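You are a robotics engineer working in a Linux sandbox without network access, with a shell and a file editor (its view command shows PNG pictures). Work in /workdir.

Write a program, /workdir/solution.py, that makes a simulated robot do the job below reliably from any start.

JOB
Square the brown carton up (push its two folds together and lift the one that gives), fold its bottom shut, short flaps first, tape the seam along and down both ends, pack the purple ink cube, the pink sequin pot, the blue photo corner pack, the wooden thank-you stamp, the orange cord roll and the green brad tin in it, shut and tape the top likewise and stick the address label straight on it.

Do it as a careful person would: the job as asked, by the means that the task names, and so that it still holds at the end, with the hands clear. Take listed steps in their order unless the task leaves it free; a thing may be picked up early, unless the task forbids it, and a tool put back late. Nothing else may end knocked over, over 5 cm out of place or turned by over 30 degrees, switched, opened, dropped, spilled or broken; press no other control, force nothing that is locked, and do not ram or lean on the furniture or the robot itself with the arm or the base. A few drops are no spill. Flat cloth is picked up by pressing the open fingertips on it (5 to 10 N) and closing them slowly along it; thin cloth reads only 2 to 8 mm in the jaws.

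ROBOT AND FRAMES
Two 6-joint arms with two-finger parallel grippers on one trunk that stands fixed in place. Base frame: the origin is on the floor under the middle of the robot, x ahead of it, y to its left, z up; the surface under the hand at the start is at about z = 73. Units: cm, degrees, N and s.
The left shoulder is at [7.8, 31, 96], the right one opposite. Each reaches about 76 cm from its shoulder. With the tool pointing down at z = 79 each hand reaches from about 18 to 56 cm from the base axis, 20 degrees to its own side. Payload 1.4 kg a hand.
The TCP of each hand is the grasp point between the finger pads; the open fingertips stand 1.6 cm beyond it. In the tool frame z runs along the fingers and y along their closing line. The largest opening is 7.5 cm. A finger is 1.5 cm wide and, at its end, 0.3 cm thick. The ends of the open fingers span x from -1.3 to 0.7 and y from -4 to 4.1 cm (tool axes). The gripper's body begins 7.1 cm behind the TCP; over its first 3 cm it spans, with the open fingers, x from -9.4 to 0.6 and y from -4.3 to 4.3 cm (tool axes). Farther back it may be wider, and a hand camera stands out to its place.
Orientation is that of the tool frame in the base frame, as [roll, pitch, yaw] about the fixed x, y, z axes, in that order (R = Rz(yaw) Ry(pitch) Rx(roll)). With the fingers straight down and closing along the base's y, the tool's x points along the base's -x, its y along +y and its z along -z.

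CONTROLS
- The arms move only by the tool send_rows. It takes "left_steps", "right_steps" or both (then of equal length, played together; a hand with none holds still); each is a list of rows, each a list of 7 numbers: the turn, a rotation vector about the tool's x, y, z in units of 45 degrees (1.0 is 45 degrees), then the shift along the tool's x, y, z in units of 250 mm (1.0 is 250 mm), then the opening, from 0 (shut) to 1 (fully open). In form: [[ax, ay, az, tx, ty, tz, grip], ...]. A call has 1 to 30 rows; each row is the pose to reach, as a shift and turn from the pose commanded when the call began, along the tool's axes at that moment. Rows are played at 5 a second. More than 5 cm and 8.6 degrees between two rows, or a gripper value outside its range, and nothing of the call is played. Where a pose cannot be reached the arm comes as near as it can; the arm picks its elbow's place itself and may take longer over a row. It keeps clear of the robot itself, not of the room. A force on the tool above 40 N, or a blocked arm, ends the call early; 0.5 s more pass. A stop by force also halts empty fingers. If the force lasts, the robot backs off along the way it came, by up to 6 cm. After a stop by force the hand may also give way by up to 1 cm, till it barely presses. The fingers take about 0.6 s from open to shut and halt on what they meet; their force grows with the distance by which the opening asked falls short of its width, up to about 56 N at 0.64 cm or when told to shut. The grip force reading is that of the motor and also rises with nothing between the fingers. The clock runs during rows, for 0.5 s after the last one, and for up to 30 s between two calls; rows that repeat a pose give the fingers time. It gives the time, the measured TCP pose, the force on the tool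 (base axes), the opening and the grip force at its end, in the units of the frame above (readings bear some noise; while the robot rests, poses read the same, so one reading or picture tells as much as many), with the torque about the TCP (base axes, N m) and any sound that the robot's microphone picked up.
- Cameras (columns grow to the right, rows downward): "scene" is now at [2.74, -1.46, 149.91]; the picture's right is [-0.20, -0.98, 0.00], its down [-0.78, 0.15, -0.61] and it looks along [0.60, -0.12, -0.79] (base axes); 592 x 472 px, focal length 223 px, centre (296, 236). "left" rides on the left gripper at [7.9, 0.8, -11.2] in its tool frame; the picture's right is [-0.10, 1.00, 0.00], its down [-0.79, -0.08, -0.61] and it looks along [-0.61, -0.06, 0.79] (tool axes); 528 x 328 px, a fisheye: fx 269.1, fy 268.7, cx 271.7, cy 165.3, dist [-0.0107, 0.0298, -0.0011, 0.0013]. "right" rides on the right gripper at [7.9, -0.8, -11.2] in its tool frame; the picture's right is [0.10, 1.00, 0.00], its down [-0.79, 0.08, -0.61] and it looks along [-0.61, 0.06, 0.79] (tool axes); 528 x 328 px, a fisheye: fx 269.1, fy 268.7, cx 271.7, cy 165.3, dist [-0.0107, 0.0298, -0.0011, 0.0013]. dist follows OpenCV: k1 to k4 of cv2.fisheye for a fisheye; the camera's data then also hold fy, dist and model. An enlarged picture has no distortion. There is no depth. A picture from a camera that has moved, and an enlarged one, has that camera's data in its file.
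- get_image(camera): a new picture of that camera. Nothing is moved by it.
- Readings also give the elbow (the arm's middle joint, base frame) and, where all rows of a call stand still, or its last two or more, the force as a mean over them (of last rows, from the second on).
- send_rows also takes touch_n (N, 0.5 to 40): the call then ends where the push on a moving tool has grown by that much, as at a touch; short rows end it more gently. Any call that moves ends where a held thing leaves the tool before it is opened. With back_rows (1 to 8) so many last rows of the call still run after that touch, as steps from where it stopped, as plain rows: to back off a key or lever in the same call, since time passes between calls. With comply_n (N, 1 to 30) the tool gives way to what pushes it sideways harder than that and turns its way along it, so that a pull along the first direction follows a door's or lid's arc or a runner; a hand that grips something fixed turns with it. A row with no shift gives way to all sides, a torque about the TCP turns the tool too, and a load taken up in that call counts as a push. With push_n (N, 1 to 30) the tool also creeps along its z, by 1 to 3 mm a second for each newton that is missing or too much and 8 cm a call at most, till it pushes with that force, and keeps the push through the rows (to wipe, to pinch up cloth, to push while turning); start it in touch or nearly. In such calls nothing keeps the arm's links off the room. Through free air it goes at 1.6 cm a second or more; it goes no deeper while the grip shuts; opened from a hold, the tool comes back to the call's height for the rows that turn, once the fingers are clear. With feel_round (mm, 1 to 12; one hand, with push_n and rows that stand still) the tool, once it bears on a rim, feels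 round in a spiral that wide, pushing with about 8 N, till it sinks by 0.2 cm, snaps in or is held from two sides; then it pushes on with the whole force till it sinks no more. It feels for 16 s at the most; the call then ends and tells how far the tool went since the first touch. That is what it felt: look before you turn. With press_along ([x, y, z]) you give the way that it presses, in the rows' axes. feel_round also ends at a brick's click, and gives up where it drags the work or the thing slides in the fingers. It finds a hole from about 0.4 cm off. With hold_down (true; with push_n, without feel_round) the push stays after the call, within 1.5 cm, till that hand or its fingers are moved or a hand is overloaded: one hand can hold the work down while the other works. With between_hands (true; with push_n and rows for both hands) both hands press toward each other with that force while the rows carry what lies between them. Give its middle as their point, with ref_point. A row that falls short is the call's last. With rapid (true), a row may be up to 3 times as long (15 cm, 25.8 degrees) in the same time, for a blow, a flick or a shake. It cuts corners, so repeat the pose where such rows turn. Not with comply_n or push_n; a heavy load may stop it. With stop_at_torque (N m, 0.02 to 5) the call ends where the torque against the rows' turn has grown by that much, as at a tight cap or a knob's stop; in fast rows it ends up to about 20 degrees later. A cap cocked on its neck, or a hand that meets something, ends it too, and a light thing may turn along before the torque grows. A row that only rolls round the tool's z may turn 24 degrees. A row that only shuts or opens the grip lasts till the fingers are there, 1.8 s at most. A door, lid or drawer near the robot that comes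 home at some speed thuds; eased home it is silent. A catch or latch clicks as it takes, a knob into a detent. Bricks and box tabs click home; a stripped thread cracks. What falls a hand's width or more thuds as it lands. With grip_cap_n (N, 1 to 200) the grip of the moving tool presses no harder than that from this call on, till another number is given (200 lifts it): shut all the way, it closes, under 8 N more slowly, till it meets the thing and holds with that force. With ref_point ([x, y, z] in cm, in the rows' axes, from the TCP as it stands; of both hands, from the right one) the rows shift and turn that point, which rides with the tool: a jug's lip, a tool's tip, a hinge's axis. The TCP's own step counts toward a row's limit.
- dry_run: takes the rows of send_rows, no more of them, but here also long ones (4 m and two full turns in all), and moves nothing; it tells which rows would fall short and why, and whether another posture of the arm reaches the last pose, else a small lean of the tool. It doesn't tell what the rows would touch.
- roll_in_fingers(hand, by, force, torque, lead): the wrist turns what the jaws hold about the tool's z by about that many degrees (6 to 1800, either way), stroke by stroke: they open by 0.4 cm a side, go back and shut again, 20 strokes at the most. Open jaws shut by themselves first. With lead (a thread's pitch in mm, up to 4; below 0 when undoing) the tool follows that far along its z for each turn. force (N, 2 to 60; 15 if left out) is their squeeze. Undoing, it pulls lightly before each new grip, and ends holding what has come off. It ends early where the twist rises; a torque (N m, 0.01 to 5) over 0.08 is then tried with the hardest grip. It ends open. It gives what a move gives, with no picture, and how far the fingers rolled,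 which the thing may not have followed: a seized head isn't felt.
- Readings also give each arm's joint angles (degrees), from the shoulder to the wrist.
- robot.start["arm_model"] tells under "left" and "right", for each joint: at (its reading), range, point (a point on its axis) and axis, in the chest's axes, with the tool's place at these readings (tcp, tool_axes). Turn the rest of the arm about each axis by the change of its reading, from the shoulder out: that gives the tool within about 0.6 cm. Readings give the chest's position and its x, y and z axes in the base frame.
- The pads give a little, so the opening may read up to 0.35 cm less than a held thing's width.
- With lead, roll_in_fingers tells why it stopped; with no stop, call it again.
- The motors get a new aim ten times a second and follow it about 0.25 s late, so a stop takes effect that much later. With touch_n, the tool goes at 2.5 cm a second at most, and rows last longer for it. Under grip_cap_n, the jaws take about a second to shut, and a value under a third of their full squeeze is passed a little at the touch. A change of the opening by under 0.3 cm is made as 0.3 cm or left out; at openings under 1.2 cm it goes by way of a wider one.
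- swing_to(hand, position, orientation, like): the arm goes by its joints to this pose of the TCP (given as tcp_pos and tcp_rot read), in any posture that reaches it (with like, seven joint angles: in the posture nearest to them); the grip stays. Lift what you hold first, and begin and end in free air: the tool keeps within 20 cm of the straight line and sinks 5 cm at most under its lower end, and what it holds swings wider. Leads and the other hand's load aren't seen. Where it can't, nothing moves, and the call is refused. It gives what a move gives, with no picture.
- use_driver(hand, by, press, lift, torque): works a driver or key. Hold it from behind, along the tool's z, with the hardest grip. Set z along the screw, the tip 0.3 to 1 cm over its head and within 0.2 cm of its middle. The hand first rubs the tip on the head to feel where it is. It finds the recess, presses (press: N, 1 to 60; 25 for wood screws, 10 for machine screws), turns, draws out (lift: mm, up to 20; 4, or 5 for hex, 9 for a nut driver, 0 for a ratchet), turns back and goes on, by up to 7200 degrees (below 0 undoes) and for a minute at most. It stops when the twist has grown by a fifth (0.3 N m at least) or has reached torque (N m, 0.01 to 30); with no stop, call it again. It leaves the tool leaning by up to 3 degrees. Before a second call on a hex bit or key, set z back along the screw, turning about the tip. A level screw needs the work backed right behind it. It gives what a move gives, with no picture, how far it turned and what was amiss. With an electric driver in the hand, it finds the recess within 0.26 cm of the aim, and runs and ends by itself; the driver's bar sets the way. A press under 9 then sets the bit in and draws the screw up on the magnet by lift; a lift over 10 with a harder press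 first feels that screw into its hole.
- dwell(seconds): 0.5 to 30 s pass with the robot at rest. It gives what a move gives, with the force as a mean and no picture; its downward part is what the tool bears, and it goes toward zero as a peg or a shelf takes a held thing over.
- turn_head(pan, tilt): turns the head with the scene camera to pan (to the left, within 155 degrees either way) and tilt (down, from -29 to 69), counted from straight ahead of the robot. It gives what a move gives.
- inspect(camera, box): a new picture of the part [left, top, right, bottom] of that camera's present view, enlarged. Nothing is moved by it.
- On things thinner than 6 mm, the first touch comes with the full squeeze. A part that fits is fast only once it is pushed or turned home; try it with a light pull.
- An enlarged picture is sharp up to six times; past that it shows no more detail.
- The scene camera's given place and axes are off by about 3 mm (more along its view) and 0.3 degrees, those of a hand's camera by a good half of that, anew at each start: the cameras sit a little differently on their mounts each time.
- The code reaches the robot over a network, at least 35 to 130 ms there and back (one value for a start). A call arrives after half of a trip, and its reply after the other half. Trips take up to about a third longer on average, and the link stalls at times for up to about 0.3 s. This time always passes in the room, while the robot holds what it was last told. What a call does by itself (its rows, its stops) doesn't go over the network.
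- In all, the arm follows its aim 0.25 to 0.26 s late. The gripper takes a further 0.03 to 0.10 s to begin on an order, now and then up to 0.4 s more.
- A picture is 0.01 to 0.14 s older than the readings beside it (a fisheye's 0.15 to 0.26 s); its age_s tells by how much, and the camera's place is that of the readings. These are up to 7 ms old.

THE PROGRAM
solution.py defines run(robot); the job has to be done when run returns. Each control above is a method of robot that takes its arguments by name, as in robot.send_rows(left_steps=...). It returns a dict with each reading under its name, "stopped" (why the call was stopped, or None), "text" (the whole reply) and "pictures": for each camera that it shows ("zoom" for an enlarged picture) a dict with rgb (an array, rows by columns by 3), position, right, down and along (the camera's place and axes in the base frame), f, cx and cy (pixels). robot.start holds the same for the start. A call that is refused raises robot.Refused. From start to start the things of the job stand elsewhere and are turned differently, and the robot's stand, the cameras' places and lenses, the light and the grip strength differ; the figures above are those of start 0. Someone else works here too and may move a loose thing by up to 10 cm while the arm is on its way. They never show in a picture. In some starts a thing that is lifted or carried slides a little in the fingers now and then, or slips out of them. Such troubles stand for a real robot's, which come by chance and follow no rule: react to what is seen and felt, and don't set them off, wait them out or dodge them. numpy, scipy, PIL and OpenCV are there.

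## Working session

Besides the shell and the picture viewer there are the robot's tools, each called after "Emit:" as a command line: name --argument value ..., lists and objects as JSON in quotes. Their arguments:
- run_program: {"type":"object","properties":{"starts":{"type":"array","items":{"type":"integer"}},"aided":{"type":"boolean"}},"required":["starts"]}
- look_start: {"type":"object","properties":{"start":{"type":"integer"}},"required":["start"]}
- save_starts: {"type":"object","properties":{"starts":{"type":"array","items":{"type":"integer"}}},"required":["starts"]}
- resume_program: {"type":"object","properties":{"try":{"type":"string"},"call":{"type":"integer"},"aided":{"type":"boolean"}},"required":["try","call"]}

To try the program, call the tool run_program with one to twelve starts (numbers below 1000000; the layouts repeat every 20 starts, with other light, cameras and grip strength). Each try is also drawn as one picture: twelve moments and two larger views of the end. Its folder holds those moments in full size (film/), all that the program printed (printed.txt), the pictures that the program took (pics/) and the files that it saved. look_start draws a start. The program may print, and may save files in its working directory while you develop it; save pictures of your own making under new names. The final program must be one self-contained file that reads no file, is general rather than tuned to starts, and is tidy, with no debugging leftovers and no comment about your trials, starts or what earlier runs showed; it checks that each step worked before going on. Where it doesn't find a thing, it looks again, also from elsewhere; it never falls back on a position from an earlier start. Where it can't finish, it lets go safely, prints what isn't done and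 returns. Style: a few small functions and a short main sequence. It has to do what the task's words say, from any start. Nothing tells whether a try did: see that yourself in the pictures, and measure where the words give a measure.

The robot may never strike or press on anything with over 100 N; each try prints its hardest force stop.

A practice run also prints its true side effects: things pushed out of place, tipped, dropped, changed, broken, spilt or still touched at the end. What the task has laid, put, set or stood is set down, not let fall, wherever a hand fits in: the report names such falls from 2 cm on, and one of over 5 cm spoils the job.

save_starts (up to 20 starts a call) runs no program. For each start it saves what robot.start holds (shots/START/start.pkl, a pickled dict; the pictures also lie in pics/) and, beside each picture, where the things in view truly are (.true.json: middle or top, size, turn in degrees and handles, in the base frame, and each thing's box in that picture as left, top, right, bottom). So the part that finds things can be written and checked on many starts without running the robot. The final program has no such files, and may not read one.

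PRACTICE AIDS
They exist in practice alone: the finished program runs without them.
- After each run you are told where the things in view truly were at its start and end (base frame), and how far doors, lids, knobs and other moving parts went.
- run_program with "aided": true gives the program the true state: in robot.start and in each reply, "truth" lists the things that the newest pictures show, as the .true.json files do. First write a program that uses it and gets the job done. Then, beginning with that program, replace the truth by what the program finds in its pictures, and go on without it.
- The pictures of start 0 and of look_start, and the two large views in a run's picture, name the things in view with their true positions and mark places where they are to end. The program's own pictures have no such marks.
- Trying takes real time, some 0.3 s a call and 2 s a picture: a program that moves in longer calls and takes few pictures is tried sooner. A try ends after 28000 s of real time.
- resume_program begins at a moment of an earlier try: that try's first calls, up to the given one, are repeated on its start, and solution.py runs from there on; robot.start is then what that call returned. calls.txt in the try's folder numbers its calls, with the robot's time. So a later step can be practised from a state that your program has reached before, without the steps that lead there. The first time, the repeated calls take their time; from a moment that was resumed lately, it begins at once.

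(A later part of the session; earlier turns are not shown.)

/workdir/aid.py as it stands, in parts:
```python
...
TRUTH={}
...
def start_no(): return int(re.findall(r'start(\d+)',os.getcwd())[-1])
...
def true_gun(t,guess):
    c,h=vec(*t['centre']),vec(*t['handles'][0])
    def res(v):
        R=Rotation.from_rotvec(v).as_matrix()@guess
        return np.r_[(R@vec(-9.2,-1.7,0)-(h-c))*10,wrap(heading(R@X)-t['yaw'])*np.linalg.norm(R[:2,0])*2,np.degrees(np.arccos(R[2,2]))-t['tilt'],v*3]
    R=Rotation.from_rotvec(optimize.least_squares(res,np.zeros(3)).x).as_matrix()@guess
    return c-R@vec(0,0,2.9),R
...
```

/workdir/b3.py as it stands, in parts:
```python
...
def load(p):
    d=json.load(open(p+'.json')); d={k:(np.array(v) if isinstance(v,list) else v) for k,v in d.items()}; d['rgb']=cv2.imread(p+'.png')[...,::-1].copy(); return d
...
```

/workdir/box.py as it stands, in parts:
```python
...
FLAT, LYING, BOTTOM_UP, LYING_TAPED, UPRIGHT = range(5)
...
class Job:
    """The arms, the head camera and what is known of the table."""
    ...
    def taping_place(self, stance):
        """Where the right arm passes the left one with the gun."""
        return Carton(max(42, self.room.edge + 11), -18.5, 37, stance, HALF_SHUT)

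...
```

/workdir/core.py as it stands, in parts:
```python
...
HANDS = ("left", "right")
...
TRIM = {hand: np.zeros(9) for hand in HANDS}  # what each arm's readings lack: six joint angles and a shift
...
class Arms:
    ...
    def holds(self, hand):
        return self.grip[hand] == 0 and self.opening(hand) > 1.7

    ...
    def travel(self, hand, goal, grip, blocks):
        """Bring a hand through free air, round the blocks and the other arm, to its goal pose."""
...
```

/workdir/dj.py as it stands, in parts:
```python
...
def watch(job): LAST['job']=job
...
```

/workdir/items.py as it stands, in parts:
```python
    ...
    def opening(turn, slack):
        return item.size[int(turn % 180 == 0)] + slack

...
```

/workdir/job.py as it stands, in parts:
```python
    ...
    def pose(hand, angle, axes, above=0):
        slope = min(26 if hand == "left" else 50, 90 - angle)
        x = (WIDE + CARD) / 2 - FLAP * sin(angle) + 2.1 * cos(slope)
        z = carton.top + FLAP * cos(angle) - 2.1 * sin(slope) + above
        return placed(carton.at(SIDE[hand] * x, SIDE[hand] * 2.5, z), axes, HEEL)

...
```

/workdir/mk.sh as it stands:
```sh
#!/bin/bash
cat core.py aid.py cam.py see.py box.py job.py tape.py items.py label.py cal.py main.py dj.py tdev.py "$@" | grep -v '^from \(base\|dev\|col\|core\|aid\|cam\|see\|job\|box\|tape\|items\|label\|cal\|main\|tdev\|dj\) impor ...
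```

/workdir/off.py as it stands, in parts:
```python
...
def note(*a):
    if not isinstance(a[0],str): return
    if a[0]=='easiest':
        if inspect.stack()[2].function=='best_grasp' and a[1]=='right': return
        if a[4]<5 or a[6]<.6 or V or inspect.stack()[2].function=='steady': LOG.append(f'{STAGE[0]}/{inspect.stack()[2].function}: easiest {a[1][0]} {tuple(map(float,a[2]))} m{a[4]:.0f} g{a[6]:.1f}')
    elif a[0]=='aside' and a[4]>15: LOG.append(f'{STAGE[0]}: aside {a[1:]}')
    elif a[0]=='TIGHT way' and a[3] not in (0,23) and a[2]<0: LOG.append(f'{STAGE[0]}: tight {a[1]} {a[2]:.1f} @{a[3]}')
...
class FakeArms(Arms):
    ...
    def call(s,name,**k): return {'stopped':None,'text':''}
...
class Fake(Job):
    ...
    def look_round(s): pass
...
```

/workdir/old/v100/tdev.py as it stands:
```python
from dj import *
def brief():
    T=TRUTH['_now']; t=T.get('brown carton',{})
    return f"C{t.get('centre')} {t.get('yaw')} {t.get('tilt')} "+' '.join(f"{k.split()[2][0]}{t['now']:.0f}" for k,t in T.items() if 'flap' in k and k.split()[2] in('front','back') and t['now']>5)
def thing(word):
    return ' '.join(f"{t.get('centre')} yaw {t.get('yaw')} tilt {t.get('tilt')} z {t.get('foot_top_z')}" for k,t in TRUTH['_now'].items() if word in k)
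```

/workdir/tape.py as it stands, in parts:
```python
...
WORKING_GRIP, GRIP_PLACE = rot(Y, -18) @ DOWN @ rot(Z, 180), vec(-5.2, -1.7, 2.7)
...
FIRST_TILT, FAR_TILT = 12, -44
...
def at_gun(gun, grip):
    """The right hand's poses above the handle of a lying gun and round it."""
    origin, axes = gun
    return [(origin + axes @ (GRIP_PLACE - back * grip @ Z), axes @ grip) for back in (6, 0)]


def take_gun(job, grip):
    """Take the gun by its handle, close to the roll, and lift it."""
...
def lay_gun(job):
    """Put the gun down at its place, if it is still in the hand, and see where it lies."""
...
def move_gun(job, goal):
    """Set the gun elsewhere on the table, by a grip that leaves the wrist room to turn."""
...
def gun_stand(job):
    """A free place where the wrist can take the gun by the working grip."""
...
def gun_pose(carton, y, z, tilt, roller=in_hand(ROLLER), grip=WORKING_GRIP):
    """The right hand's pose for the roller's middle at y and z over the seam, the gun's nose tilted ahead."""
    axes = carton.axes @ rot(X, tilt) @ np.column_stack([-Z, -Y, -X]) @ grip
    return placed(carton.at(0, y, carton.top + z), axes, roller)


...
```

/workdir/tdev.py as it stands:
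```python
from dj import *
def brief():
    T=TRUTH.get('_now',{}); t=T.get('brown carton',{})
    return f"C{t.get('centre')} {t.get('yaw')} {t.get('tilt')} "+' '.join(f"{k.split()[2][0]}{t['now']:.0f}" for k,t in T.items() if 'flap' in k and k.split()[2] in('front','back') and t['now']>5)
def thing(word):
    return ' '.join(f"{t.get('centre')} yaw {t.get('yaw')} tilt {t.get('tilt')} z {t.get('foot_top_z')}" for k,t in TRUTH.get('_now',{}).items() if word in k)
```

```bash
cd /workdir; cat > t7.py <<'E'
from tdev import *
import traceback
def inhand(job,tag):
    T=TRUTH.get('_now',{}); a=job.arms; p,R=a.pose('right')
    if 'teal tape gun' not in T: return note(tag,'unseen',a.opening('right'),a.reading['right_grip_force'])
    o,G=true_gun(T['teal tape gun'],R@job.gun_grip.T)
    note(tag,'grip at',(p-o)@G,'turn',Rotation.from_matrix(G.T@R@job.gun_grip.T).as_rotvec(degrees=True),'open',a.opening('right'),'gf',a.reading['right_grip_force'],'t',a.reading['time_s'])
def run(robot):
    job=Job(robot); watch(job); job.look_round(); a=job.arms
    TRIM.update(pickle.load(open(f'/workdir/runs/101_start{start_no()}/aims.pkl','rb'))[200][3]); a.aim={h:a.pose(h) for h in HANDS}
    try:
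        move_gun(job,gun_stand(job)); stand=job.room.gun
        for i in range(7):
            take_gun(job,WORKING_GRIP); inhand(job,'lifted')
            c=job.taping_place(BOTTOM_UP)
            job.travel('right',gun_pose(c,-14.5,3,FIRST_TILT),0); inhand(job,'there')
            if a.holds('right'):
                a.call('dwell',seconds=10); inhand(job,'waited')
            job.travel('right',(lambda q:(q[0]+8*Z,q[1]))(at_gun(job.room.gun,job.gun_grip)[1]),0); inhand(job,'back')
            lay_gun(job); note('lies',thing('tape gun'))
    except Exception as e: note(traceback.format_exc())
E
./mk.sh t7.py; cat items.py
```

```text
from tape import *


# ---------------------------------------------------------------- packing

Item = collections.namedtuple("Item", "name size round hue chroma")
ITEMS = (Item("purple ink cube", vec(3.4, 3.4, 2.4), False, 302, 40), Item("pink sequin pot", vec(4, 4, 2.8), True, 322, 20),
         Item("blue photo corner pack", vec(3.4, 4.4, 2.6), False, 277, 42), Item("wooden stamp", vec(3.4, 4.6, 2.6), False, 80, 7),
         Item("orange cord roll", vec(4, 4, 3), True, 52, 28), Item("green brad tin", vec(4.2, 4.2, 2.2), True, 155, 25))

SLOTS, MIDDLE_SLOT = ((3.2, 6.3), (-1.5, -6.3), (-1.5, 3.8), (3.2, -3.8), (3.2, 1.2), (-1.5, -1.2)), (1, .5)


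def find_item(picture, item, guess, spread, blocks=(), known=False):
    """(x, y, yaw) of an item near the guess and outside the blocks, from its outline and hue, and how well these fit."""
    rgb = cv2.GaussianBlur(picture["rgb"].astype(np.float32), (0, 0), .8) / 255
    light, a, b = cv2.cvtColor(rgb, cv2.COLOR_RGB2LAB).transpose(2, 0, 1)
    colour = a + 1j * b
    grey = colour[(light > 25) & (np.abs(colour) < 14)]
    colour = (colour - np.median(grey.real) - 1j * np.median(grey.imag)) * np.exp(-1j * np.radians(item.hue))
    likeness = np.clip(2 * colour.real / item.chroma - .8, 0, 1) * np.exp(-(colour.imag / (np.abs(colour) / 6 + 3)) ** 2)
    outward = ring() if item.round else np.repeat(vec(-X, Y, X, -Y), 6, 0)
    along = 0 if item.round else np.cross(Z, outward) * np.tile(np.linspace(-.8, .8, 6), 4)[:, None]
    outline = (outward + along) * item.size / 2

    def score(poses, coarseness):
        turns, feet = rot(Z, -poses[:, 2]), poses * (1, 1, 0) + (TABLE + .2) * Z
        points, normals = feet[:, None] + outline @ turns, outward @ turns
        sight = unit(picture["position"] - points)
        points += ((sight * normals).sum(-1, keepdims=True) < 0) * item.size[2] * Z
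        across = unit(np.cross(np.cross(Z, normals), sight)) * np.sign(sight[..., 2:]) * .8 * coarseness
        inner, outer = (project(picture, points + s * across) for s in (-1, 1))
        steps = [(sample(image, inner) - sample(image, outer)) / size for image, size in ((light, 25), (a, 14), (b, 14))]
        hue = (sample(likeness, inner) - sample(likeness, outer)).mean(1)
        odd = known * .03 * np.linalg.norm(poses[:, :2] - guess[:2], axis=1) + (clearance(feet[:, None], 1, blocks) < 0 if blocks else 0)
        return (np.tanh(np.linalg.norm(steps, axis=0)).mean(1) + hue) / 2 - odd

    return search(score, vec(*guess[:2], guess[2] if known else 0), (spread, spread, 10 if known else 90), int(2000 + 400 * spread), 14)


def locate_item(job, item, guess):
    """Look for the item near the guess, then all over the table: its (x, y, yaw), or None; note what stands round it."""
    elsewhere, found = [*job.carton.blocks(), block(job.room.gun[0], (14, 7, 5), job.room.gun[1])], []
    for middle, spread in ((guess, 13), (vec(job.room.edge + 16, 12), 24), (vec(job.room.edge + 16, -28), 24)):
        picture = job.eye.look(corners(vec(*middle[:2], TABLE), (spread + 5, spread + 5, 2)))
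        found.append((*find_item(picture, item, middle, spread, elsewhere), picture))
        note(item.name, found[-1][0], found[-1][1] * 100, thing(item.name.split()[0]))
        if found[-1][1] > .46:
            break
    place, fit, picture = max(found, key=lambda each: each[1])
    keep("head", picture, item.name, guess)
    elsewhere.append(block(vec(*place[:2], TABLE), (1, 1, 1)))
    others = [(other, *find_item(picture, other, place, 7, elsewhere)) for other in ITEMS[ITEMS.index(item) + 1:]]
    job.neighbours = [block((x, y, TABLE), other.size * (.48, .48, 1) + .4 * Z, rot(Z, yaw)) for other, (x, y, yaw), seen in others if seen > .38]
    return place if fit > .36 else None


def round_item(job, item, place, turn, pitch):
    """A hand's poses above a standing item and with the fingertips round it."""
    tray, half, across, _ = job.room.tray
    top = vec(*place[:2], TABLE + item.size[2])
    top[2] += .4 * (np.abs((top - tray) @ across)[:2] < half[:2] + 1).all()
    p, axes = placed(top - Z, tool(place[2] + turn, 0, pitch), vec(-.5, 0, .9))
    return [(p + 5 * Z, axes), (p, axes)]


def best_grasp(job, hand, item, place):
    """The turn, the pitch and the opening with which the hand best takes the item, and how hard that is."""
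    def poses(turn, pitch, _):
        return round_item(job, item, place, turn, pitch)

    def opening(turn, slack):
        return item.size[int(turn % 180 == 0)] + slack

    def cost(turn, pitch, slack):
        p, axes = poses(turn, pitch, slack)[1]
        fingers = [(x, s * (opening(turn, slack) / 2 + .4), z) for s in (1, -1) for x, z in ((.2, 1.2), (-.7, 1.2), (.2, -.5), (-1.6, -.5))]
        gap = clearance(p + np.array(fingers) @ axes.T, .4, job.neighbours) if job.neighbours else 1
        return abs(pitch) / 2 + 8 * opening(turn, 0) - 5 * slack + 25 * max(0, .8 - gap)

    options = range(-180, 180, 15 if item.round else 90), range(-10, 41 if hand == "left" else 21, 5), (2.6, 1.6)
    turn, pitch, slack = easiest(hand, options, poses, .9, job.blocks(), cost)
    return (turn, pitch, opening(turn, slack) / 7.5), hardship(hand, [poses(turn, pitch, slack)], .9, job.blocks())[0]


def hand_view(arms, hand, box):
    picture = arms.call("inspect", camera=hand, box=box)["pictures"]["zoom"]
    return carried(picture, arms.read_pose(hand), arms.pose(hand))


def take_item(job, hand, item, place):
    """Hover over the item, see it by the hand's camera, grip and lift it; its middle and axes in the hand, or None."""
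    arms, (turn, pitch, grip) = job.arms, best_grasp(job, hand, item, place)[0]
    above, _ = round_item(job, item, place, turn, pitch)
    job.travel(hand, above, grip)
    arms.settle({hand: above}, .4)
    picture = hand_view(arms, hand, [130, 20, 410, 300])
    seen, fit = find_item(picture, item, place, 4, known=True)
    note("hover", seen, fit * 100, thing(item.name.split()[0]))
    keep("item", picture, item.name, place)
    if fit < .34:
        return None
    seen[2] = place[2] if item.round else seen[2]
    above, (p, axes) = round_item(job, item, seen, turn, pitch)
    sag = arms.aim[hand][0] - arms.pose(hand)[0]
    arms.play({hand: [(above[0] + sag - 2 * Z, axes)]}, 1.5)
    if arms.play({hand: [(p + sag, axes)]}, touch_n=9):
        arms.settle({hand: (p, axes)}, .25)
        arms.play({hand: [(*arms.aim[hand], 0)] * 7}, grip_cap_n=22)
    arms.shift(1.5, **{hand: 5 * Z})
    note("took", arms.opening(hand), thing(item.name.split()[0]))
    if arms.holds(hand):
        middle = (vec(*seen[:2], p[2] + 1 - item.size[2] / 2 - .9) - p) @ axes
        arms.load[hand] = [(*middle, 2.8)]
        return middle, axes.T @ rot(Z, seen[2])
    return None


def set_item(job, hand, item, held, spot, axes, height, slack=1.2):
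    """From this height, lower the held item until it stands on the spot, let go and rise; whether it was set there."""
    arms, (middle, turned) = job.arms, held
    p = spot - (axes @ middle - np.abs(axes @ turned)[2] @ item.size / 2 * Z) * Z
    job.travel(hand, (p + height * Z, axes), 0)
    arms.settle({hand: (p + height * Z, axes)}, .2)
    above = arms.aim[hand]
    if arms.holds(hand):
        arms.play({hand: [(above[0] - (height + 1.5) * Z, axes)]}, touch_n=6)
        note("set", arms.pose(hand)[0] - p, arms.force(hand), thing(item.name.split()[0]), brief())
    arrived = arms.holds(hand) and arms.pose(hand)[0][2] < p[2] + slack
    if arrived:
        arms.jaws(**{hand: (arms.opening(hand) + 1.2) / 7.5})
    arms.shift(1, **{hand: 3 * Z})
    arms.play({hand: [above]}, 2)
    note("left it", thing(item.name.split()[0]), *extra(arms.reading))
    if not arms.holds(hand):
        arms.load[hand] = ()
    return arrived


def put_aside(job, hand, item, held):
    """Set the held item on a free place of the table from which the right hand takes it easily; that place."""
    spots = list(itertools.product(np.arange(max(28, job.room.edge + 4.5), job.room.edge + 20, 2.5), range(-11, 11)))
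    blocks, yaws = job.blocks(), range(-180, 180, 15)
    spots = np.array([spot for spot in spots if clearance(vec((*spot, TABLE)), 3, blocks[1:]) > .6] or spots)
    places = [(*spot, yaw) for spot in spots for yaw in yaws]

    def setting(x, y, yaw):
        return [(vec(x, y, TABLE + z), rot(Z, yaw) @ held[1].T) for z in (2, 7)]

    taking = hardship("right", [round_item(job, item, place, 0, 5) for place in places], .95, blocks).reshape(len(spots), -1, 1 if item.round else 6)
    costs = hardship(hand, [setting(*place) for place in places], .75, blocks).reshape(taking.shape) + taking.min(1, keepdims=True)
    x, y, yaw = places[np.argmin(costs + np.linalg.norm(spots - (6, 30), axis=1)[:, None, None] / 3)]
    note("aside", x, y, yaw, costs.min())
    set_item(job, hand, item, held, vec(x, y, TABLE), setting(x, y, yaw)[0][1], 5, 4)
    return vec(x, y, yaw)


def put_in(job, item, held, slot):
    """Set the held item on the carton's floor, near the far wall or the near one, or else in the middle; whether it is there."""
    for (x, y), slack in ((slot, 1.2), (MIDDLE_SLOT, 4)):
        axes = job.carton.axes @ rot(Y, -20 if x > 2 else -4 - 6 * (x > 0)) @ rot(X, y * 3.6) @ tool(roll=90 * np.sign(y))
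        if set_item(job, "right", item, held, job.carton.at(x, y, .8), axes, 20, slack):
            return True
        if not job.arms.holds("right"):
            return lies_inside(job, item)
    put_aside(job, "right", item, held)
    return False


def lies_inside(job, item):
    """Whether the right hand's camera sees the item on the carton's floor."""
    carton = job.carton
    job.travel("right", (carton.at(1, -4, 22), carton.axes @ rot(X, -20) @ tool(roll=-90)), 1)
    (x, y, _), fit = find_item(hand_view(job.arms, "right", [60, 0, 480, 328]), item, carton.foot, 10)
    note("inside", x, y, fit * 100, thing(item.name.split()[0]))
    return fit > .42 and (np.abs((vec(x, y, 0) - carton.foot) @ carton.axes)[:2] < (WIDE / 2, LONG / 2)).all()


def pack(job, item, slot):
    """Bring the item into the carton, by way of the left hand if the right one does not reach it."""
    place = job.room.tray[0]
    for _ in range(8):
        place = locate_item(job, item, place)
        if place is None:
            break
        hand = "left" if best_grasp(job, "right", item, place)[1] > 20 else "right"
        if hand == "right":
            job.locate(job.carton)
        held = take_item(job, hand, item, place)
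        if held and hand == "left":
            place = put_aside(job, hand, item, held)
        elif held and put_in(job, item, held, slot):
            return
        job.park(hand)
    if not lies_inside(job, item):
        raise Failed(f"the {item.name} is not packed")


def left_behind(job):
    """The items that are still seen on the tray or round it."""
    picture = job.eye.look(corners(job.room.tray[0], (22, 25, 2)))
    fits = [find_item(picture, item, job.room.tray[0], 19, job.carton.blocks())[1] for item in ITEMS]
    note("left behind", np.array(fits) * 100)
    return [item for item, fit in zip(ITEMS, fits) if fit > .55]
```

Emit:
run_program --starts '[1,5,0,16]' --aided true

```text
start 1: the program ran to its end; ended at 86 s after 36 calls; force stops 0; side effects: none; picture: runs/102_start1/film.png
truly, at the start (base frame, cm): brown carton middle [41.7, -12.7, 73.2], turned -106.0 degrees; purple ink cube middle [35.2, 30.9, 74.6], turned -102.0 degrees; brown carton inside top [37.4, -11.5, 80.8], turned -106.0 degrees; pink sequin pot middle [34.1, 23.4, 74.8], turned -97.0 degrees; blue photo corner pack middle [33.0, 15.9, 74.7], turned -101.0 degrees; wooden thank-you stamp middle [42.7, 29.8, 74.7], turned -96.0 degrees; orange cord roll middle [41.6, 22.3, 74.9], turned -100.0 degrees; green brad tin middle [40.5, 14.8, 74.5], turned -95.0 degrees; address label middle [55.6, 11.2, 80.5], turned -80.0 degrees; brown carton left bottom flap middle [34.5, -7.0, 73.8], turned to 0.0 degrees (shut 90.0, open 0.0); brown carton front bottom flap middle [33.2, -10.2, 73.2], turned to 0.0 degrees (shut 90.0, open 0.0); brown carton left wall middle [42.7, -9.3, 73.8], turned to 2.0 degrees (shut 90.0, open 0.0); brown carton back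 bottom flap middle [29.0, -24.6, 74.1], turned to 0.0 degrees (shut 90.0, open 0.0); supplies tray middle [37.9, 22.8, 73.5], turned -98.0 degrees; brown carton back wall middle [37.5, -27.1, 74.1], turned to 178.0 degrees (shut 90.0, open 0.0); brown carton left top flap middle [50.8, -11.7, 73.8], turned to 0.0 degrees (shut 90.0, open 0.0)
truly, at the end (base frame, cm): brown carton middle [41.7, -12.7, 73.2], turned -106.0 degrees; purple ink cube middle [35.2, 30.9, 74.6], turned -102.0 degrees; brown carton inside top [37.4, -11.5, 80.8], turned -106.0 degrees; pink sequin pot middle [34.1, 23.4, 74.8], turned -97.0 degrees; blue photo corner pack middle [33.0, 15.9, 74.7], turned -101.0 degrees; wooden thank-you stamp middle [42.7, 29.8, 74.7], turned -96.0 degrees; orange cord roll middle [41.6, 22.3, 74.9], turned -100.0 degrees; green brad tin middle [40.5, 14.8, 74.5], turned -95.0 degrees; address label middle [55.6, 11.2, 80.5], turned -80.0 degrees; supplies tray middle [37.9, 22.8, 73.5], turned -98.0 degrees; brown carton right bottom flap middle [28.4, -28.1, 73.4], turned to -0.0 degrees (shut 90.0, open 0.0); teal tape gun middle [37.7, -66.2, 75.9], turned 37.0 degrees; brown carton back bottom flap middle [29.0, -24.6, 74.1], turned to 0.0 degrees (shut 90.0, open 0.0); brown carton right wall middle [36.6, -30.5, 73.4], turned to 2.0 degrees (shut 90.0, open 0.0); brown carton back wall middle [37.5, -27.1, 74.1], turned to 178.0 degrees (shut 90.0, open 0.0)
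truly, parts that move: brown carton left bottom flap turns from 90 (shut) to 0 (open) degrees: 0 at the start, 0 to 0 on the way, 0 at the end; brown carton front bottom flap turns from 90 (shut) to 0 (open) degrees: 0 at the start, 0 to 0 on the way, 0 at the end; brown carton left wall turns from 90 (shut) to 0 (open) degrees: 2 at the start, 2 to 2 on the way, 2 at the end; brown carton back bottom flap turns from 90 (shut) to 0 (open) degrees: 0 at the start, 0 to 0 on the way, 0 at the end; brown carton back wall turns from 90 (shut) to 0 (open) degrees: 178 at the start, 178 to 178 on the way, 178 at the end; brown carton left top flap turns from 90 (shut) to 0 (open) degrees: 0 at the start, 0 to 0 on the way, 0 at the end; brown carton front top flap turns from 90 (shut) to 0 (open) degrees: 0 at the start, 0 to 0 on the way, 0 at the end; window handle turns from 0 (shut) to 90 (open) degrees: 0 at the start, 0 to 0 on the way, 0 at the end

start 5: the program ran to its end; ended at 333 s after 113 calls; force stops 0; side effects: none; picture: runs/102_start5/film.png
truly, at the start (base frame, cm): brown carton middle [50.6, -16.7, 73.2], turned -88.0 degrees; purple ink cube middle [35.7, 21.6, 74.6], turned -92.0 degrees; brown carton inside top [46.2, -16.8, 80.8], turned -88.0 degrees; pink sequin pot middle [36.0, 14.0, 74.8], turned -87.0 degrees; blue photo corner pack middle [36.3, 6.4, 74.7], turned -91.0 degrees; wooden thank-you stamp middle [43.3, 21.9, 74.7], turned -86.0 degrees; orange cord roll middle [43.6, 14.3, 74.9], turned -90.0 degrees; green brad tin middle [43.9, 6.7, 74.5], turned -85.0 degrees; address label middle [55.5, 11.8, 80.5], turned -79.0 degrees; window handle middle [39.4, 52.9, 110.7], turned to 0.0 degrees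 (shut 0.0, open 90.0); brown carton left bottom flap middle [42.0, -13.5, 73.8], turned to 0.0 degrees (shut 90.0, open 0.0); brown carton front bottom flap middle [41.7, -17.0, 73.2], turned to 0.0 degrees (shut 90.0, open 0.0); brown carton back bottom flap middle [42.2, -32.0, 74.1], turned to 0.0 degrees (shut 90.0, open 0.0); brown carton left wall middle [50.5, -13.2, 73.8], turned to 2.0 degrees (shut 90.0, open 0.0); brown carton back wall middle [51.1, -31.7, 74.1], turned to 178.0 degrees (shut 90.0, open 0.0); brown carton left top flap middle [59.0, -12.9, 73.8], turned to 0.0 degrees (shut 90.0, open 0.0)
truly, at the end (base frame, cm): brown carton middle [50.6, -16.7, 73.2], turned -88.0 degrees; purple ink cube middle [35.7, 21.6, 74.6], turned -92.0 degrees; brown carton inside top [46.2, -16.8, 80.8], turned -88.0 degrees; pink sequin pot middle [36.0, 14.0, 74.8], turned -87.0 degrees; blue photo corner pack middle [36.3, 6.4, 74.7], turned -91.0 degrees; wooden thank-you stamp middle [43.3, 21.9, 74.7], turned -86.0 degrees; orange cord roll middle [43.6, 14.3, 74.9], turned -90.0 degrees; green brad tin middle [43.9, 6.7, 74.5], turned -85.0 degrees; address label middle [55.5, 11.8, 80.5], turned -79.0 degrees; window handle middle [39.4, 52.9, 110.7], turned to 0.0 degrees (shut 0.0, open 90.0); supplies tray middle [39.8, 14.1, 73.5], turned -88.0 degrees; brown carton right bottom flap middle [42.7, -35.5, 73.4], turned to -0.0 degrees (shut 90.0, open 0.0); brown carton back bottom flap middle [42.2, -32.0, 74.1], turned to 0.0 degrees (shut 90.0, open 0.0)
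truly, parts that move: window handle turns from 0 (shut) to 90 (open) degrees: 0 at the start, 0 to 0 on the way, 0 at the end; brown carton left bottom flap turns from 90 (shut) to 0 (open) degrees: 0 at the start, 0 to 0 on the way, 0 at the end; brown carton front bottom flap turns from 90 (shut) to 0 (open) degrees: 0 at the start, 0 to 0 on the way, 0 at the end; brown carton back bottom flap turns from 90 (shut) to 0 (open) degrees: 0 at the start, 0 to 0 on the way, 0 at the end; brown carton left wall turns from 90 (shut) to 0 (open) degrees: 2 at the start, 2 to 2 on the way, 2 at the end; brown carton back wall turns from 90 (shut) to 0 (open) degrees: 178 at the start, 178 to 178 on the way, 178 at the end; brown carton left top flap turns from 90 (shut) to 0 (open) degrees: 0 at the start, 0 to 0 on the way, 0 at the end; brown carton back top flap turns from 90 (shut) to 0 (open) degrees: 0 at the start, 0 to 0 on the way, 0 at the end

start 0: the program ran to its end; ended at 470 s after 168 calls; force stops 0; side effects: none; picture: runs/102_start0/film.png
truly, at the start (base frame, cm): brown carton middle [55.8, -20.5, 73.2], turned -85.0 degrees; purple ink cube middle [56.6, 5.8, 74.6], turned 105.0 degrees; brown carton inside top [51.3, -20.8, 80.8], turned -85.0 degrees; pink sequin pot middle [54.1, 13.0, 74.8], turned 110.0 degrees; blue photo corner pack middle [51.7, 20.2, 74.7], turned 106.0 degrees; wooden thank-you stamp middle [49.4, 3.4, 74.7], turned 111.0 degrees; orange cord roll middle [46.9, 10.5, 74.9], turned 107.0 degrees; green brad tin middle [44.5, 17.7, 74.5], turned 112.0 degrees; address label middle [68.8, 4.6, 80.5], turned -105.0 degrees; brown carton left bottom flap middle [47.0, -17.7, 73.8], turned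 to 0.0 degrees (shut 90.0, open 0.0); brown carton front bottom flap middle [46.9, -21.2, 73.2], turned to 0.0 degrees (shut 90.0, open 0.0); window handle middle [49.4, 47.9, 110.7], turned to 0.0 degrees (shut 0.0, open 90.0); brown carton left wall middle [55.5, -17.0, 73.8], turned to 2.0 degrees (shut 90.0, open 0.0); brown carton back bottom flap middle [48.2, -36.1, 74.1], turned to 0.0 degrees (shut 90.0, open 0.0); brown carton left top flap middle [64.0, -16.2, 73.8], turned to 0.0 degrees (shut 90.0, open 0.0); brown carton back wall middle [57.1, -35.4, 74.1], turned to 178.0 degrees (shut 90.0, open 0.0)
truly, at the end (base frame, cm): brown carton middle [55.8, -20.5, 73.2], turned -85.0 degrees; purple ink cube middle [56.6, 5.8, 74.6], turned 105.0 degrees; brown carton inside top [51.3, -20.8, 80.8], turned -85.0 degrees; pink sequin pot middle [54.1, 13.0, 74.8], turned 110.0 degrees; blue photo corner pack middle [51.7, 20.2, 74.7], turned 106.0 degrees; wooden thank-you stamp middle [49.4, 3.4, 74.7], turned 111.0 degrees; orange cord roll middle [46.9, 10.5, 74.9], turned 107.0 degrees; green brad tin middle [44.5, 17.7, 74.5], turned 112.0 degrees; address label middle [68.8, 4.6, 80.5], turned -105.0 degrees; window handle middle [49.4, 47.9, 110.7], turned to 0.0 degrees (shut 0.0, open 90.0); teal tape gun middle [43.7, -64.5, 75.9], turned 33.0 degrees
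truly, parts that move: brown carton left bottom flap turns from 90 (shut) to 0 (open) degrees: 0 at the start, 0 to 0 on the way, 0 at the end; brown carton front bottom flap turns from 90 (shut) to 0 (open) degrees: 0 at the start, 0 to 0 on the way, 0 at the end; window handle turns from 0 (shut) to 90 (open) degrees: 0 at the start, 0 to 0 on the way, 0 at the end; brown carton left wall turns from 90 (shut) to 0 (open) degrees: 2 at the start, 2 to 2 on the way, 2 at the end; brown carton back bottom flap turns from 90 (shut) to 0 (open) degrees: 0 at the start, 0 to 0 on the way, 0 at the end; brown carton left top flap turns from 90 (shut) to 0 (open) degrees: 0 at the start, 0 to 0 on the way, 0 at the end; brown carton back wall turns from 90 (shut) to 0 (open) degrees: 178 at the start, 178 to 178 on the way, 178 at the end; brown carton back top flap turns from 90 (shut) to 0 (open) degrees: -0.2 at the start, -0.2 to -0.2 on the way, -0.2 at the end

start 16: the program ran to its end; ended at 459 s after 159 calls; force stops 0; side effects: none; picture: runs/102_start16/film.png
truly, at the start (base frame, cm): brown carton middle [32.8, -9.7, 73.2], turned -84.0 degrees; purple ink cube middle [29.9, 11.1, 74.6], turned 85.0 degrees; brown carton inside top [28.4, -10.2, 80.8], turned -84.0 degrees; pink sequin pot middle [30.0, 18.7, 74.8], turned 90.0 degrees; blue photo corner pack middle [30.2, 26.3, 74.7], turned 86.0 degrees; wooden thank-you stamp middle [22.3, 11.3, 74.7], turned 91.0 degrees; orange cord roll middle [22.4, 18.9, 74.9], turned 87.0 degrees; green brad tin middle [22.6, 26.5, 74.5], turned 92.0 degrees; address label middle [49.1, 19.0, 80.5], turned -85.0 degrees; supplies tray middle [26.2, 18.8, 73.5], turned 89.0 degrees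; brown carton left bottom flap middle [24.0, -7.1, 73.8], turned to 0.0 degrees (shut 90.0, open 0.0); brown carton front bottom flap middle [24.0, -10.6, 73.2], turned to 0.0 degrees (shut 90.0, open 0.0); brown carton left wall middle [32.5, -6.2, 73.8], turned to 2.0 degrees (shut 90.0, open 0.0); label feeder middle [51.7, 19.2, 76.7], turned -85.0 degrees; brown carton left top flap middle [40.9, -5.3, 73.8], turned to 0.0 degrees (shut 90.0, open 0.0); brown carton back bottom flap middle [25.6, -25.5, 74.1], turned to 0.0 degrees (shut 90.0, open 0.0)
truly, at the end (base frame, cm): brown carton middle [32.8, -9.7, 73.2], turned -84.0 degrees; purple ink cube middle [29.9, 11.1, 74.6], turned 85.0 degrees; brown carton inside top [28.4, -10.2, 80.8], turned -84.0 degrees; pink sequin pot middle [30.0, 18.7, 74.8], turned 90.0 degrees; blue photo corner pack middle [30.2, 26.3, 74.7], turned 86.0 degrees; wooden thank-you stamp middle [22.3, 11.3, 74.7], turned 91.0 degrees; orange cord roll middle [22.4, 18.9, 74.9], turned 87.0 degrees; green brad tin middle [22.6, 26.5, 74.5], turned 92.0 degrees; address label middle [49.1, 19.0, 80.5], turned -85.0 degrees; supplies tray middle [26.2, 18.8, 73.5], turned 89.0 degrees; teal tape gun middle [29.8, -66.1, 75.9], turned 49.0 degrees; brown carton back bottom flap middle [25.6, -25.5, 74.1], turned to 0.0 degrees (shut 90.0, open 0.0); brown carton back wall middle [34.4, -24.6, 74.1], turned to 178.0 degrees (shut 90.0, open 0.0); label feeder middle [51.7, 19.2, 76.7], turned -85.0 degrees
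truly, parts that move: brown carton left bottom flap turns from 90 (shut) to 0 (open) degrees: 0 at the start, 0 to 0 on the way, 0 at the end; brown carton front bottom flap turns from 90 (shut) to 0 (open) degrees: 0 at the start, 0 to 0 on the way, 0 at the end; brown carton left wall turns from 90 (shut) to 0 (open) degrees: 2 at the start, 2 to 2 on the way, 2 at the end; brown carton left top flap turns from 90 (shut) to 0 (open) degrees: 0 at the start, 0 to 0 on the way, 0 at the end; brown carton back bottom flap turns from 90 (shut) to 0 (open) degrees: 0 at the start, 0 to 0 on the way, 0 at the end; brown carton front top flap turns from 90 (shut) to 0 (open) degrees: 0 at the start, 0 to 0 on the way, 0 at the end; brown carton back wall turns from 90 (shut) to 0 (open) degrees: 178 at the start, 178 to 178 on the way, 178 at the end; brown carton back top flap turns from 90 (shut) to 0 (open) degrees: 0 at the start, 0 to 0 on the way, 0 at the end
```

```bash
cd /workdir; for s in 1 5 0 16; do echo "## $s"; grep -v easiest runs/102_start$s/log.txt | cut -c1-150 | head -48; done
```

```text
## 1
[6]  C[41.7, -12.7, 73.2] yaw-106 tilt0 w 2.0
[6] carton (0, 0) [ 41.  -13.1] -15.8 skew 1.9 fit [90.] moved [ -2.8   3.9 -15.8] err [-0.7 -0.4  0.2]
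[11] gun 2.2 [ 0.4 -0.4  0.2] [46.5, -50.5, 75.9] yaw 2.0 tilt 0 z [73.0, 78.8] [ 45.9 -50.9  73. ] 2.0
[25] gun 2.2 [ 0.1 -2.9  2.9] [34.6, -64.1, 75.9] yaw 25.0 tilt 0 z [73.0, 78.9] [ 34.  -64.4  73. ] 25.5
[27] lifted grip at [-6.  -1.8  3. ] turn [ 0.2 -0.1  0.1] open 2.2 gf 54.8 t 56.8
[28] STOPPED stopped in row 5 (right hand): the held thing left the tool; the commanded pose is now the measured one
[30] there unseen 0.0 37.7
[32] back grip at [-7.3  3.  10.9] turn [ -0.3  -0.2 -11. ] open 0.0 gf 37.8 t 75.1
[35] lies [37.7, -66.2, 75.9] yaw 37.0 tilt 0 z [73.0, 78.8]
[36] Traceback (most recent call last):
  File "solution.py", line 1939, in run
    take_gun(job,WORKING_GRIP); inhand(job,'lifted')
    ~~~~~~~~^^^^^^^^^^^^^^^^^^
  File "solution.py", line 1145, in take_gun
    job.travel("right", above, .8)
    ~~~~~~~~~~^^^^^^^^^^^^^^^^^^^^
  File "solution.py", line 737, in travel
    self.arms.travel(hand, goal, grip, self.blocks())
    ~~~~~~~~~~~~~~~~^^^^^^^^^^^^^^^^^^^^^^^^^^^^^^^^^
  File "solution.py", line 290, in travel
    raise Failed(f"the {hand} hand does not reach there")
<run_path>.Failed: the right hand does not reach there

## 5
[6]  C[50.6, -16.7, 73.2] yaw-88 tilt0 w 90.0
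[6] carton (0, 0) [ 51.  -16.5] 1.9 skew -0.5 fit [90.] moved [6.4 0.5 1.9] err [ 0.4  0.2 -0.1]
[11] gun 2.2 [-0.3 -0.3  1.8] [47.4, -53.4, 75.9] yaw 13.0 tilt 0 z [73.0, 78.8] [ 47.4 -53.2  73. ] 12.5
[24] gun 2.2 [ 0.7 -2.9  0.3] [34.5, -64.5, 75.9] yaw 28.0 tilt 0 z [73.0, 78.8] [ 34.6 -63.9  73. ] 27.5
[26] lifted grip at [-5.1 -1.5  2.8] turn [-0.6  0.7 -0.4] open 2.2 gf 52.1 t 57.3
[28] there grip at [-5.6 -1.6  1.3] turn [ 0.8 -0.3  0.5] open 2.2 gf 51.9 t 65.8
[29] waited grip at [-5.6 -1.5  1.3] turn [-0.4 -0.5  0.5] open 2.2 gf 52.4 t 76.4
[31] back grip at [-4.9 -1.4  2.8] turn [-0.2  0.3  0.3] open 2.2 gf 52.1 t 84.9
[38] lies [34.4, -64.4, 75.9] yaw 28.0 tilt 0 z [73.0, 78.8]
[43] gun 2.2 [ 0.4 -1.7  3.4] [34.4, -64.3, 75.9] yaw 31.0 tilt 1 z [73.0, 78.9] [ 34.5 -63.9  73. ] 30.0
[45] lifted grip at [-4.9 -1.4  2.9] turn [ 0.4  0.4 -0.7] open 2.2 gf 52.1 t 115.6
[47] there grip at [-5.4 -1.6  1.4] turn [ 0.5 -0.4 -0. ] open 2.2 gf 51.4 t 124.3
[48] waited grip at [-5.6 -1.6  1.4] turn [-1.  -0.4 -0.3] open 2.2 gf 52.6 t 134.9
[50] back grip at [-4.8 -1.4  2.8] turn [-0.1  0.  -0.2] open 2.2 gf 52.1 t 143.4
[57] lies [34.2, -64.4, 75.9] yaw 31.0 tilt 0 z [73.0, 78.8]
[62] gun 2.2 [-0.5  0.4  2.9] [34.1, -64.3, 75.9] yaw 34.0 tilt 0 z [73.0, 78.8] [ 34.2 -63.8  73. ] 33.0
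[64] lifted grip at [-4.2 -1.4  6.3] turn [ 0.2  1.3 -0.2] open 2.2 gf 51.9 t 173.9
[66] there grip at [-4.9 -1.6  4.8] turn [ 0.4  0.2 -0. ] open 2.2 gf 51.8 t 182.4
[67] waited grip at [-4.8 -1.6  4.8] turn [1.7 0.4 0.7] open 2.2 gf 51.8 t 193.0
[69] back grip at [-4.2 -1.4  6.2] turn [-0.4  0.5 -0.3] open 2.2 gf 51.9 t 201.6
[72] STOPPED stopped in row 5 (right hand): the force on the tool changed by as much as was asked; the commanded pose now lies on the row's line, as f
[76] lies [34.5, -64.4, 75.9] yaw 33.0 tilt 0 z [73.0, 78.8]
[82] gun 2.2 [-1.5  1.8 -0.6] [34.4, -64.4, 75.9] yaw 36.0 tilt 0 z [73.0, 78.8] [ 34.6 -63.8  73. ] 35.0
[84] lifted grip at [-4.8 -1.5  2.7] turn [-0.3  1.9 -0.5] open 2.2 gf 52.2 t 233.0
[86] there grip at [-5.6 -1.6  1.2] turn [ 0.2  1.1 -0.1] open 2.2 gf 51.6 t 241.5
[87] waited grip at [-5.6 -1.6  1.2] turn [0.7 1.  0.4] open 2.2 gf 52.2 t 252.1
[89] back grip at [-5.1 -1.5  2.6] turn [ 0.1  1.2 -0.9] open 2.2 gf 51.8 t 260.6
[96] lies [34.0, -64.4, 75.9] yaw 36.0 tilt 0 z [73.0, 78.8]
[102] gun 2.2 [-1.7  1.   1.3] [34.0, -64.3, 75.9] yaw 38.0 tilt 0 z [73.0, 78.8] [ 34.1 -63.8  73. ] 37.5
[104] lifted grip at [-4.8 -1.5  3. ] turn [ 0.7  1.5 -0.4] open 2.2 gf 51.8 t 292.4
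[106] there grip at [-5.7 -1.6  1.5] turn [-1.5  0.7 -0.4] open 2.2 gf 52.5 t 300.9
[107] waited grip at [-5.6 -1.6  1.5] turn [-1.5  0.7 -0.3] open 2.2 gf 52.1 t 311.5
[108] STOPPED stopped in row 22 (right hand): the held thing left the tool; the commanded pose is now the measured one
[109] back grip at [-6.8 21.7 10.8] turn [ -0.4   0.  -53.1] open 0.0 gf 40.1 t 322.0
[112] lies 
[113] Traceback (most recent call last):
  File "solution.py", line 1939, in run
    take_gun(job,WORKING_GRIP); inhand(job,'lifted')
    ~~~~~~~~^^^^^^^^^^^^^^^^^^
  File "solution.py", line 1145, in take_gun
    job.travel("right", above, .8)
    ~~~~~~~~~~^^^^^^^^^^^^^^^^^^^^
  File "solution.py", line 737, in travel
    self.arms.travel(hand, goal, grip, self.blocks())
    ~~~~~~~~~~~~~~~~^^^^^^^^^^^^^^^^^^^^^^^^^^^^^^^^^
  File "solution.py", line 290, in travel
    raise Failed(f"the {hand} hand does not reach there")
<run_path>.Failed: the right hand does not reach there
## 0
[6]  C[55.8, -20.5, 73.2] yaw-85 tilt0 w 90.0
[6] carton (0, 0) [ 56.1 -20.2] 5.1 skew -1.1 fit [90.] moved [ 1.  -3.2  5.1] err [0.3 0.3 0.1]
[12] gun 2.2 [-2.   0.3  2.8] [55.9, -63.0, 75.9] yaw 2.0 tilt 0 z [73.0, 78.8] [ 55.8 -62.7  73. ] 3.5
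[28] gun 2.2 [ 1.5 -2.5  1.5] [44.9, -64.3, 75.9] yaw 25.0 tilt 0 z [73.0, 78.8] [ 45.1 -64.1  73. ] 25.5
[30] lifted grip at [-4.9 -1.8  3. ] turn [-1.2  0.2  0. ] open 2.2 gf 55.7 t 60.8
[32] there grip at [-5.3 -1.9  1.7] turn [-0.1 -0.3  0.6] open 2.2 gf 55.9 t 70.0
[33] waited grip at [-5.3 -2.   1.8] turn [-1.5 -0.6 -0. ] open 2.2 gf 56.5 t 80.7
[35] back grip at [-4.9 -1.8  3. ] turn [ 0.  -0.1 -0.1] open 2.2 gf 55.9 t 89.2
[42] lies [44.5, -64.7, 75.9] yaw 25.0 tilt 0 z [73.0, 78.8]
[49] gun 2.2 [ 0.5 -2.4  2.4] [44.4, -64.6, 75.9] yaw 26.0 tilt 0 z [73.0, 78.8] [ 44.5 -64.2  73. ] 27.0
[51] lifted grip at [-4.8 -1.8  3. ] turn [-1.2 -0.   0.7] open 2.2 gf 56.3 t 121.9
[53] there grip at [-5.4 -1.9  1.7] turn [-0.4 -0.7  0.1] open 2.2 gf 55.9 t 130.4
[54] waited grip at [-5.4 -1.9  1.7] turn [ 0.9 -0.6  0.6] open 2.2 gf 55.9 t 141.0
[56] back grip at [-4.9 -1.8  2.9] turn [-0.1  0.   0.1] open 2.2 gf 55.7 t 149.7
[63] lies [44.1, -64.7, 75.9] yaw 26.0 tilt 0 z [73.0, 78.8]
[70] gun 2.2 [-1.6  1.6  1.2] [44.1, -64.6, 75.9] yaw 27.0 tilt 0 z [73.0, 78.8] [ 44.2 -64.2  73. ] 28.0
[72] lifted grip at [-4.9 -1.8  3.1] turn [0.6 0.3 0.6] open 2.2 gf 56.1 t 182.3
[74] there grip at [-5.5 -2.   1.9] turn [-1.6 -0.5  0.3] open 2.2 gf 55.8 t 190.9
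[75] waited grip at [-5.5 -1.9  1.9] turn [ 0.9 -0.5  0.4] open 2.2 gf 56.0 t 201.5
[77] back grip at [-5.  -1.8  3.1] turn [-0.  -0.   0.1] open 2.2 gf 56.4 t 210.0
[84] lies [43.9, -64.7, 75.9] yaw 28.0 tilt 0 z [73.0, 78.8]
[91] gun 2.2 [ 2.  -2.6  3.6] [43.8, -64.5, 75.9] yaw 29.0 tilt 0 z [72.9, 78.9] [ 43.9 -64.3  73. ] 29.5
[93] lifted grip at [-4.8 -1.8  3.4] turn [0.5 0.1 0.1] open 2.2 gf 56.3 t 243.1
[95] there grip at [-5.4 -2.   2. ] turn [-0.8 -0.2  0.1] open 2.2 gf 56.7 t 251.6
[96] waited grip at [-5.5 -1.9  2.1] turn [-0.9 -0.3  0.1] open 2.2 gf 55.7 t 262.2
[98] back grip at [-5.  -1.8  3.3] turn [-1.6  0.4  0.1] open 2.2 gf 55.9 t 270.9
[105] lies [43.9, -64.7, 75.9] yaw 29.0 tilt 0 z [73.0, 78.8]
[112] gun 2.2 [-1.7  2.3 -0.1] [43.8, -64.6, 75.9] yaw 30.0 tilt 0 z [73.0, 78.8] [ 44.  -64.2  73. ] 31.0
[114] lifted grip at [-4.8 -1.8  3.2] turn [-0.2  0.7 -0.2] open 2.2 gf 55.7 t 303.3
[116] there grip at [-5.4 -2.   1.9] turn [-1.9 -0.2  0.2] open 2.2 gf 55.2 t 312.0
[117] waited grip at [-5.4 -1.9  1.9] turn [ 0.5 -0.1  0.6] open 2.2 gf 55.8 t 322.6
[119] back grip at [-4.9 -1.8  3.1] turn [-0.   0.1  0. ] open 2.2 gf 56.0 t 331.1
[126] lies [43.4, -64.8, 75.9] yaw 31.0 tilt 0 z [73.0, 78.8]
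[133] gun 2.2 [ 0.  -0.7  1.3] [43.4, -64.7, 75.9] yaw 32.0 tilt 0 z [73.0, 78.8] [ 43.5 -64.3  73. ] 33.0
[135] lifted grip at [-4.8 -1.8  3.3] turn [0.4 0.3 0.7] open 2.2 gf 55.9 t 363.9
[137] there grip at [-5.4 -2.   2. ] turn [-0.7 -0.3  0.7] open 2.2 gf 56.5 t 372.5
[138] waited grip at [-5.5 -1.9  2. ] turn [-2.1 -0.4  0.1] open 2.2 gf 56.1 t 383.1
[140] back grip at [-5.  -1.9  3.3] turn [-1.5  0.2  0.1] open 2.2 gf 55.8 t 392.0
[147] lies [43.0, -64.8, 75.9] yaw 33.0 tilt 0 z [73.0, 78.8]
[154] gun 2.2 [-0.2  2.   1.2] [42.8, -64.6, 75.9] yaw 34.0 tilt 0 z [73.0, 78.8] [ 43.1 -64.4  73. ] 34.5
[156] lifted grip at [-5.4 -1.8  5. ] turn [  1.1 -14.2   0.3] open 2.2 gf 56.1 t 424.6
[158] there grip at [-5.7 -1.9  3.6] turn [ -1.6 -14.8   0.2] open 2.2 gf 56.0 t 432.9
[159] waited grip at [-5.7 -1.9  3.6] turn [  0.9 -14.8  -0.2] open 2.2 gf 56.0 t 443.5
[161] back grip at [-5.4 -2.   4.9] turn [  4.8 -13.6  -0.6] open 2.2 gf 55.9 t 452.1
[168] lies [43.7, -64.5, 75.9] yaw 33.0 tilt 0 z [73.0, 78.8]
## 16
[6]  C[32.8, -9.7, 73.2] yaw-84 tilt0 w 2.0
[6] carton (0, 0) [ 33.1 -10.1] 6.2 skew -0.7 fit [91.] moved [-4.7  6.9  6.2] err [ 0.3 -0.4  0.2]
[7] TIGHT way right 0.2 23
[11] gun 2.2 [-0.3  0.8  0. ] [35.7, -42.5, 75.9] yaw 4.0 tilt 0 z [73.0, 78.8] [ 36.  -43.2  73. ] 5.0
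[26] gun 2.2 [ 0.1 -0.8  3.1] [27.9, -63.9, 75.9] yaw 27.0 tilt 0 z [73.0, 78.8] [ 28.1 -64.3  73. ] 28.0
[28] lifted grip at [-5.2 -2.3  2.9] turn [0.6 0.5 0.3] open 2.2 gf 50.9 t 58.9
[30] there grip at [-5.4 -1.1  1.2] turn [ 0.6 -2.1  1.3] open 2.2 gf 51.3 t 67.4
[31] waited grip at [-5.4 -1.   1.2] turn [ 2.3 -2.   1.4] open 2.2 gf 51.2 t 78.0
[33] back grip at [-5.2 -2.3  2.8] turn [-0.5 -0.2  0.7] open 2.2 gf 51.2 t 86.5
[40] lies [28.0, -64.0, 75.9] yaw 28.0 tilt 0 z [73.0, 78.8]
[45] gun 2.2 [ 0.6 -3.   2.6] [28.0, -64.2, 75.9] yaw 31.0 tilt 0 z [73.0, 78.8] [ 28.4 -64.6  73. ] 31.5
[47] lifted grip at [-5.3 -2.4  3. ] turn [-0.3  0.2  0.8] open 2.2 gf 51.2 t 117.2
[49] there grip at [-5.4 -1.1  1.3] turn [-1.8 -2.1  1.2] open 2.2 gf 51.0 t 126.0
[50] waited grip at [-5.3 -1.1  1.3] turn [-0.1 -2.   1.2] open 2.2 gf 50.8 t 136.6
[52] back grip at [-5.2 -2.3  2.9] turn [-0.4 -0.3  0.5] open 2.2 gf 51.5 t 145.1
[59] lies [28.3, -64.6, 75.9] yaw 32.0 tilt 0 z [73.0, 78.8]
[65] gun 2.2 [-1.2  0.9  2.1] [28.5, -64.8, 75.9] yaw 35.0 tilt 0 z [73.0, 78.8] [ 28.6 -65.2  73. ] 36.0
[67] lifted grip at [-5.4 -2.3  2.9] turn [ 0.2 -0.5  0.7] open 2.2 gf 51.4 t 176.8
[69] there grip at [-5.4 -1.1  1.2] turn [-0.2 -2.4  2. ] open 2.2 gf 50.8 t 185.3
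[70] waited grip at [-5.4 -1.1  1.2] turn [-0.  -2.4  1. ] open 2.2 gf 51.2 t 195.9
[72] back grip at [-5.1 -2.4  2.8] turn [-0.4 -0.4  0.9] open 2.2 gf 51.4 t 204.4
[79] lies [28.6, -64.9, 75.9] yaw 36.0 tilt 0 z [73.0, 78.8]
[84] gun 2.2 [-1.4  1.4 -0.2] [28.8, -64.9, 75.9] yaw 39.0 tilt 0 z [73.0, 78.8] [ 29.  -65.5  73. ] 39.5
[86] lifted grip at [-5.3 -2.3  3. ] turn [ 0.3 -0.4  0.2] open 2.2 gf 50.8 t 235.5
[88] there grip at [-5.2 -1.1  1.2] turn [ 0.4 -2.4  1. ] open 2.2 gf 51.2 t 244.1
[89] waited grip at [-5.3 -1.1  1.2] turn [ 0.4 -2.3  1.1] open 2.2 gf 51.0 t 254.7
[91] back grip at [-5.1 -2.3  3. ] turn [-0.3 -0.2  0.4] open 2.2 gf 50.3 t 263.3
[98] lies [28.8, -65.4, 75.9] yaw 40.0 tilt 0 z [73.0, 78.8]
[103] gun 2.2 [-0.5  0.6  1.8] [29.0, -65.6, 75.9] yaw 43.0 tilt 0 z [73.0, 78.8] [ 29.1 -66.   73. ] 43.5
[105] lifted grip at [-5.4 -2.3  3. ] turn [1.4 0.4 1. ] open 2.2 gf 50.8 t 293.7
[107] there grip at [-5.5 -1.2  1.3] turn [-2.  -2.2  1.3] open 2.2 gf 50.8 t 302.2
[108] waited grip at [-5.5 -1.1  1.2] turn [-0.2 -2.1  1.3] open 2.2 gf 50.6 t 312.8
[110] back grip at [-5.5 -2.3  2.9] turn [-0.6 -0.1  0.5] open 2.2 gf 50.9 t 321.3
[117] lies [29.2, -65.8, 75.9] yaw 43.0 tilt 0 z [73.0, 78.8]
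[124] gun 2.2 [-1.4  2.7  2.1] [29.2, -65.8, 75.9] yaw 47.0 tilt 0 z [73.0, 78.8] [ 29.5 -66.4  73. ] 47.0
[126] lifted grip at [-5.3 -2.3  3. ] turn [-0.3  0.2  0.6] open 2.2 gf 50.6 t 354.1
[128] there grip at [-5.4 -1.1  1.3] turn [-0.6 -2.   1.2] open 2.2 gf 51.1 t 362.7
[129] waited grip at [-5.3 -1.1  1.3] turn [ 0.1 -1.9  0.7] open 2.2 gf 51.1 t 373.3
[131] back grip at [-5.4 -2.2  2.9] turn [-0.3  0.1  0.3] open 2.2 gf 50.9 t 381.8
[138] lies [29.5, -65.9, 75.9] yaw 46.0 tilt 0 z [73.0, 78.8]
[145] gun 2.2 [-2.   1.7  1.7] [29.5, -65.9, 75.9] yaw 49.0 tilt 0 z [73.0, 78.8] [ 29.8 -66.5  73. ] 49.5
[147] lifted grip at [-5.4 -2.3  3. ] turn [-0.3  0.2  0.2] open 2.2 gf 50.9 t 414.2
[149] there grip at [-5.4 -1.1  1.2] turn [ 0.3 -1.9  1.7] open 2.2 gf 51.2 t 422.7
[150] waited grip at [-5.4 -1.1  1.2] turn [-0.8 -1.9  1.3] open 2.2 gf 50.6 t 433.6
[152] back grip at [-5.4 -2.3  2.9] turn [-0.6 -0.3  0.7] open 2.2 gf 51.4 t 442.1
[159] lies [29.8, -66.1, 75.9] yaw 49.0 tilt 0 z [73.0, 78.8]
```

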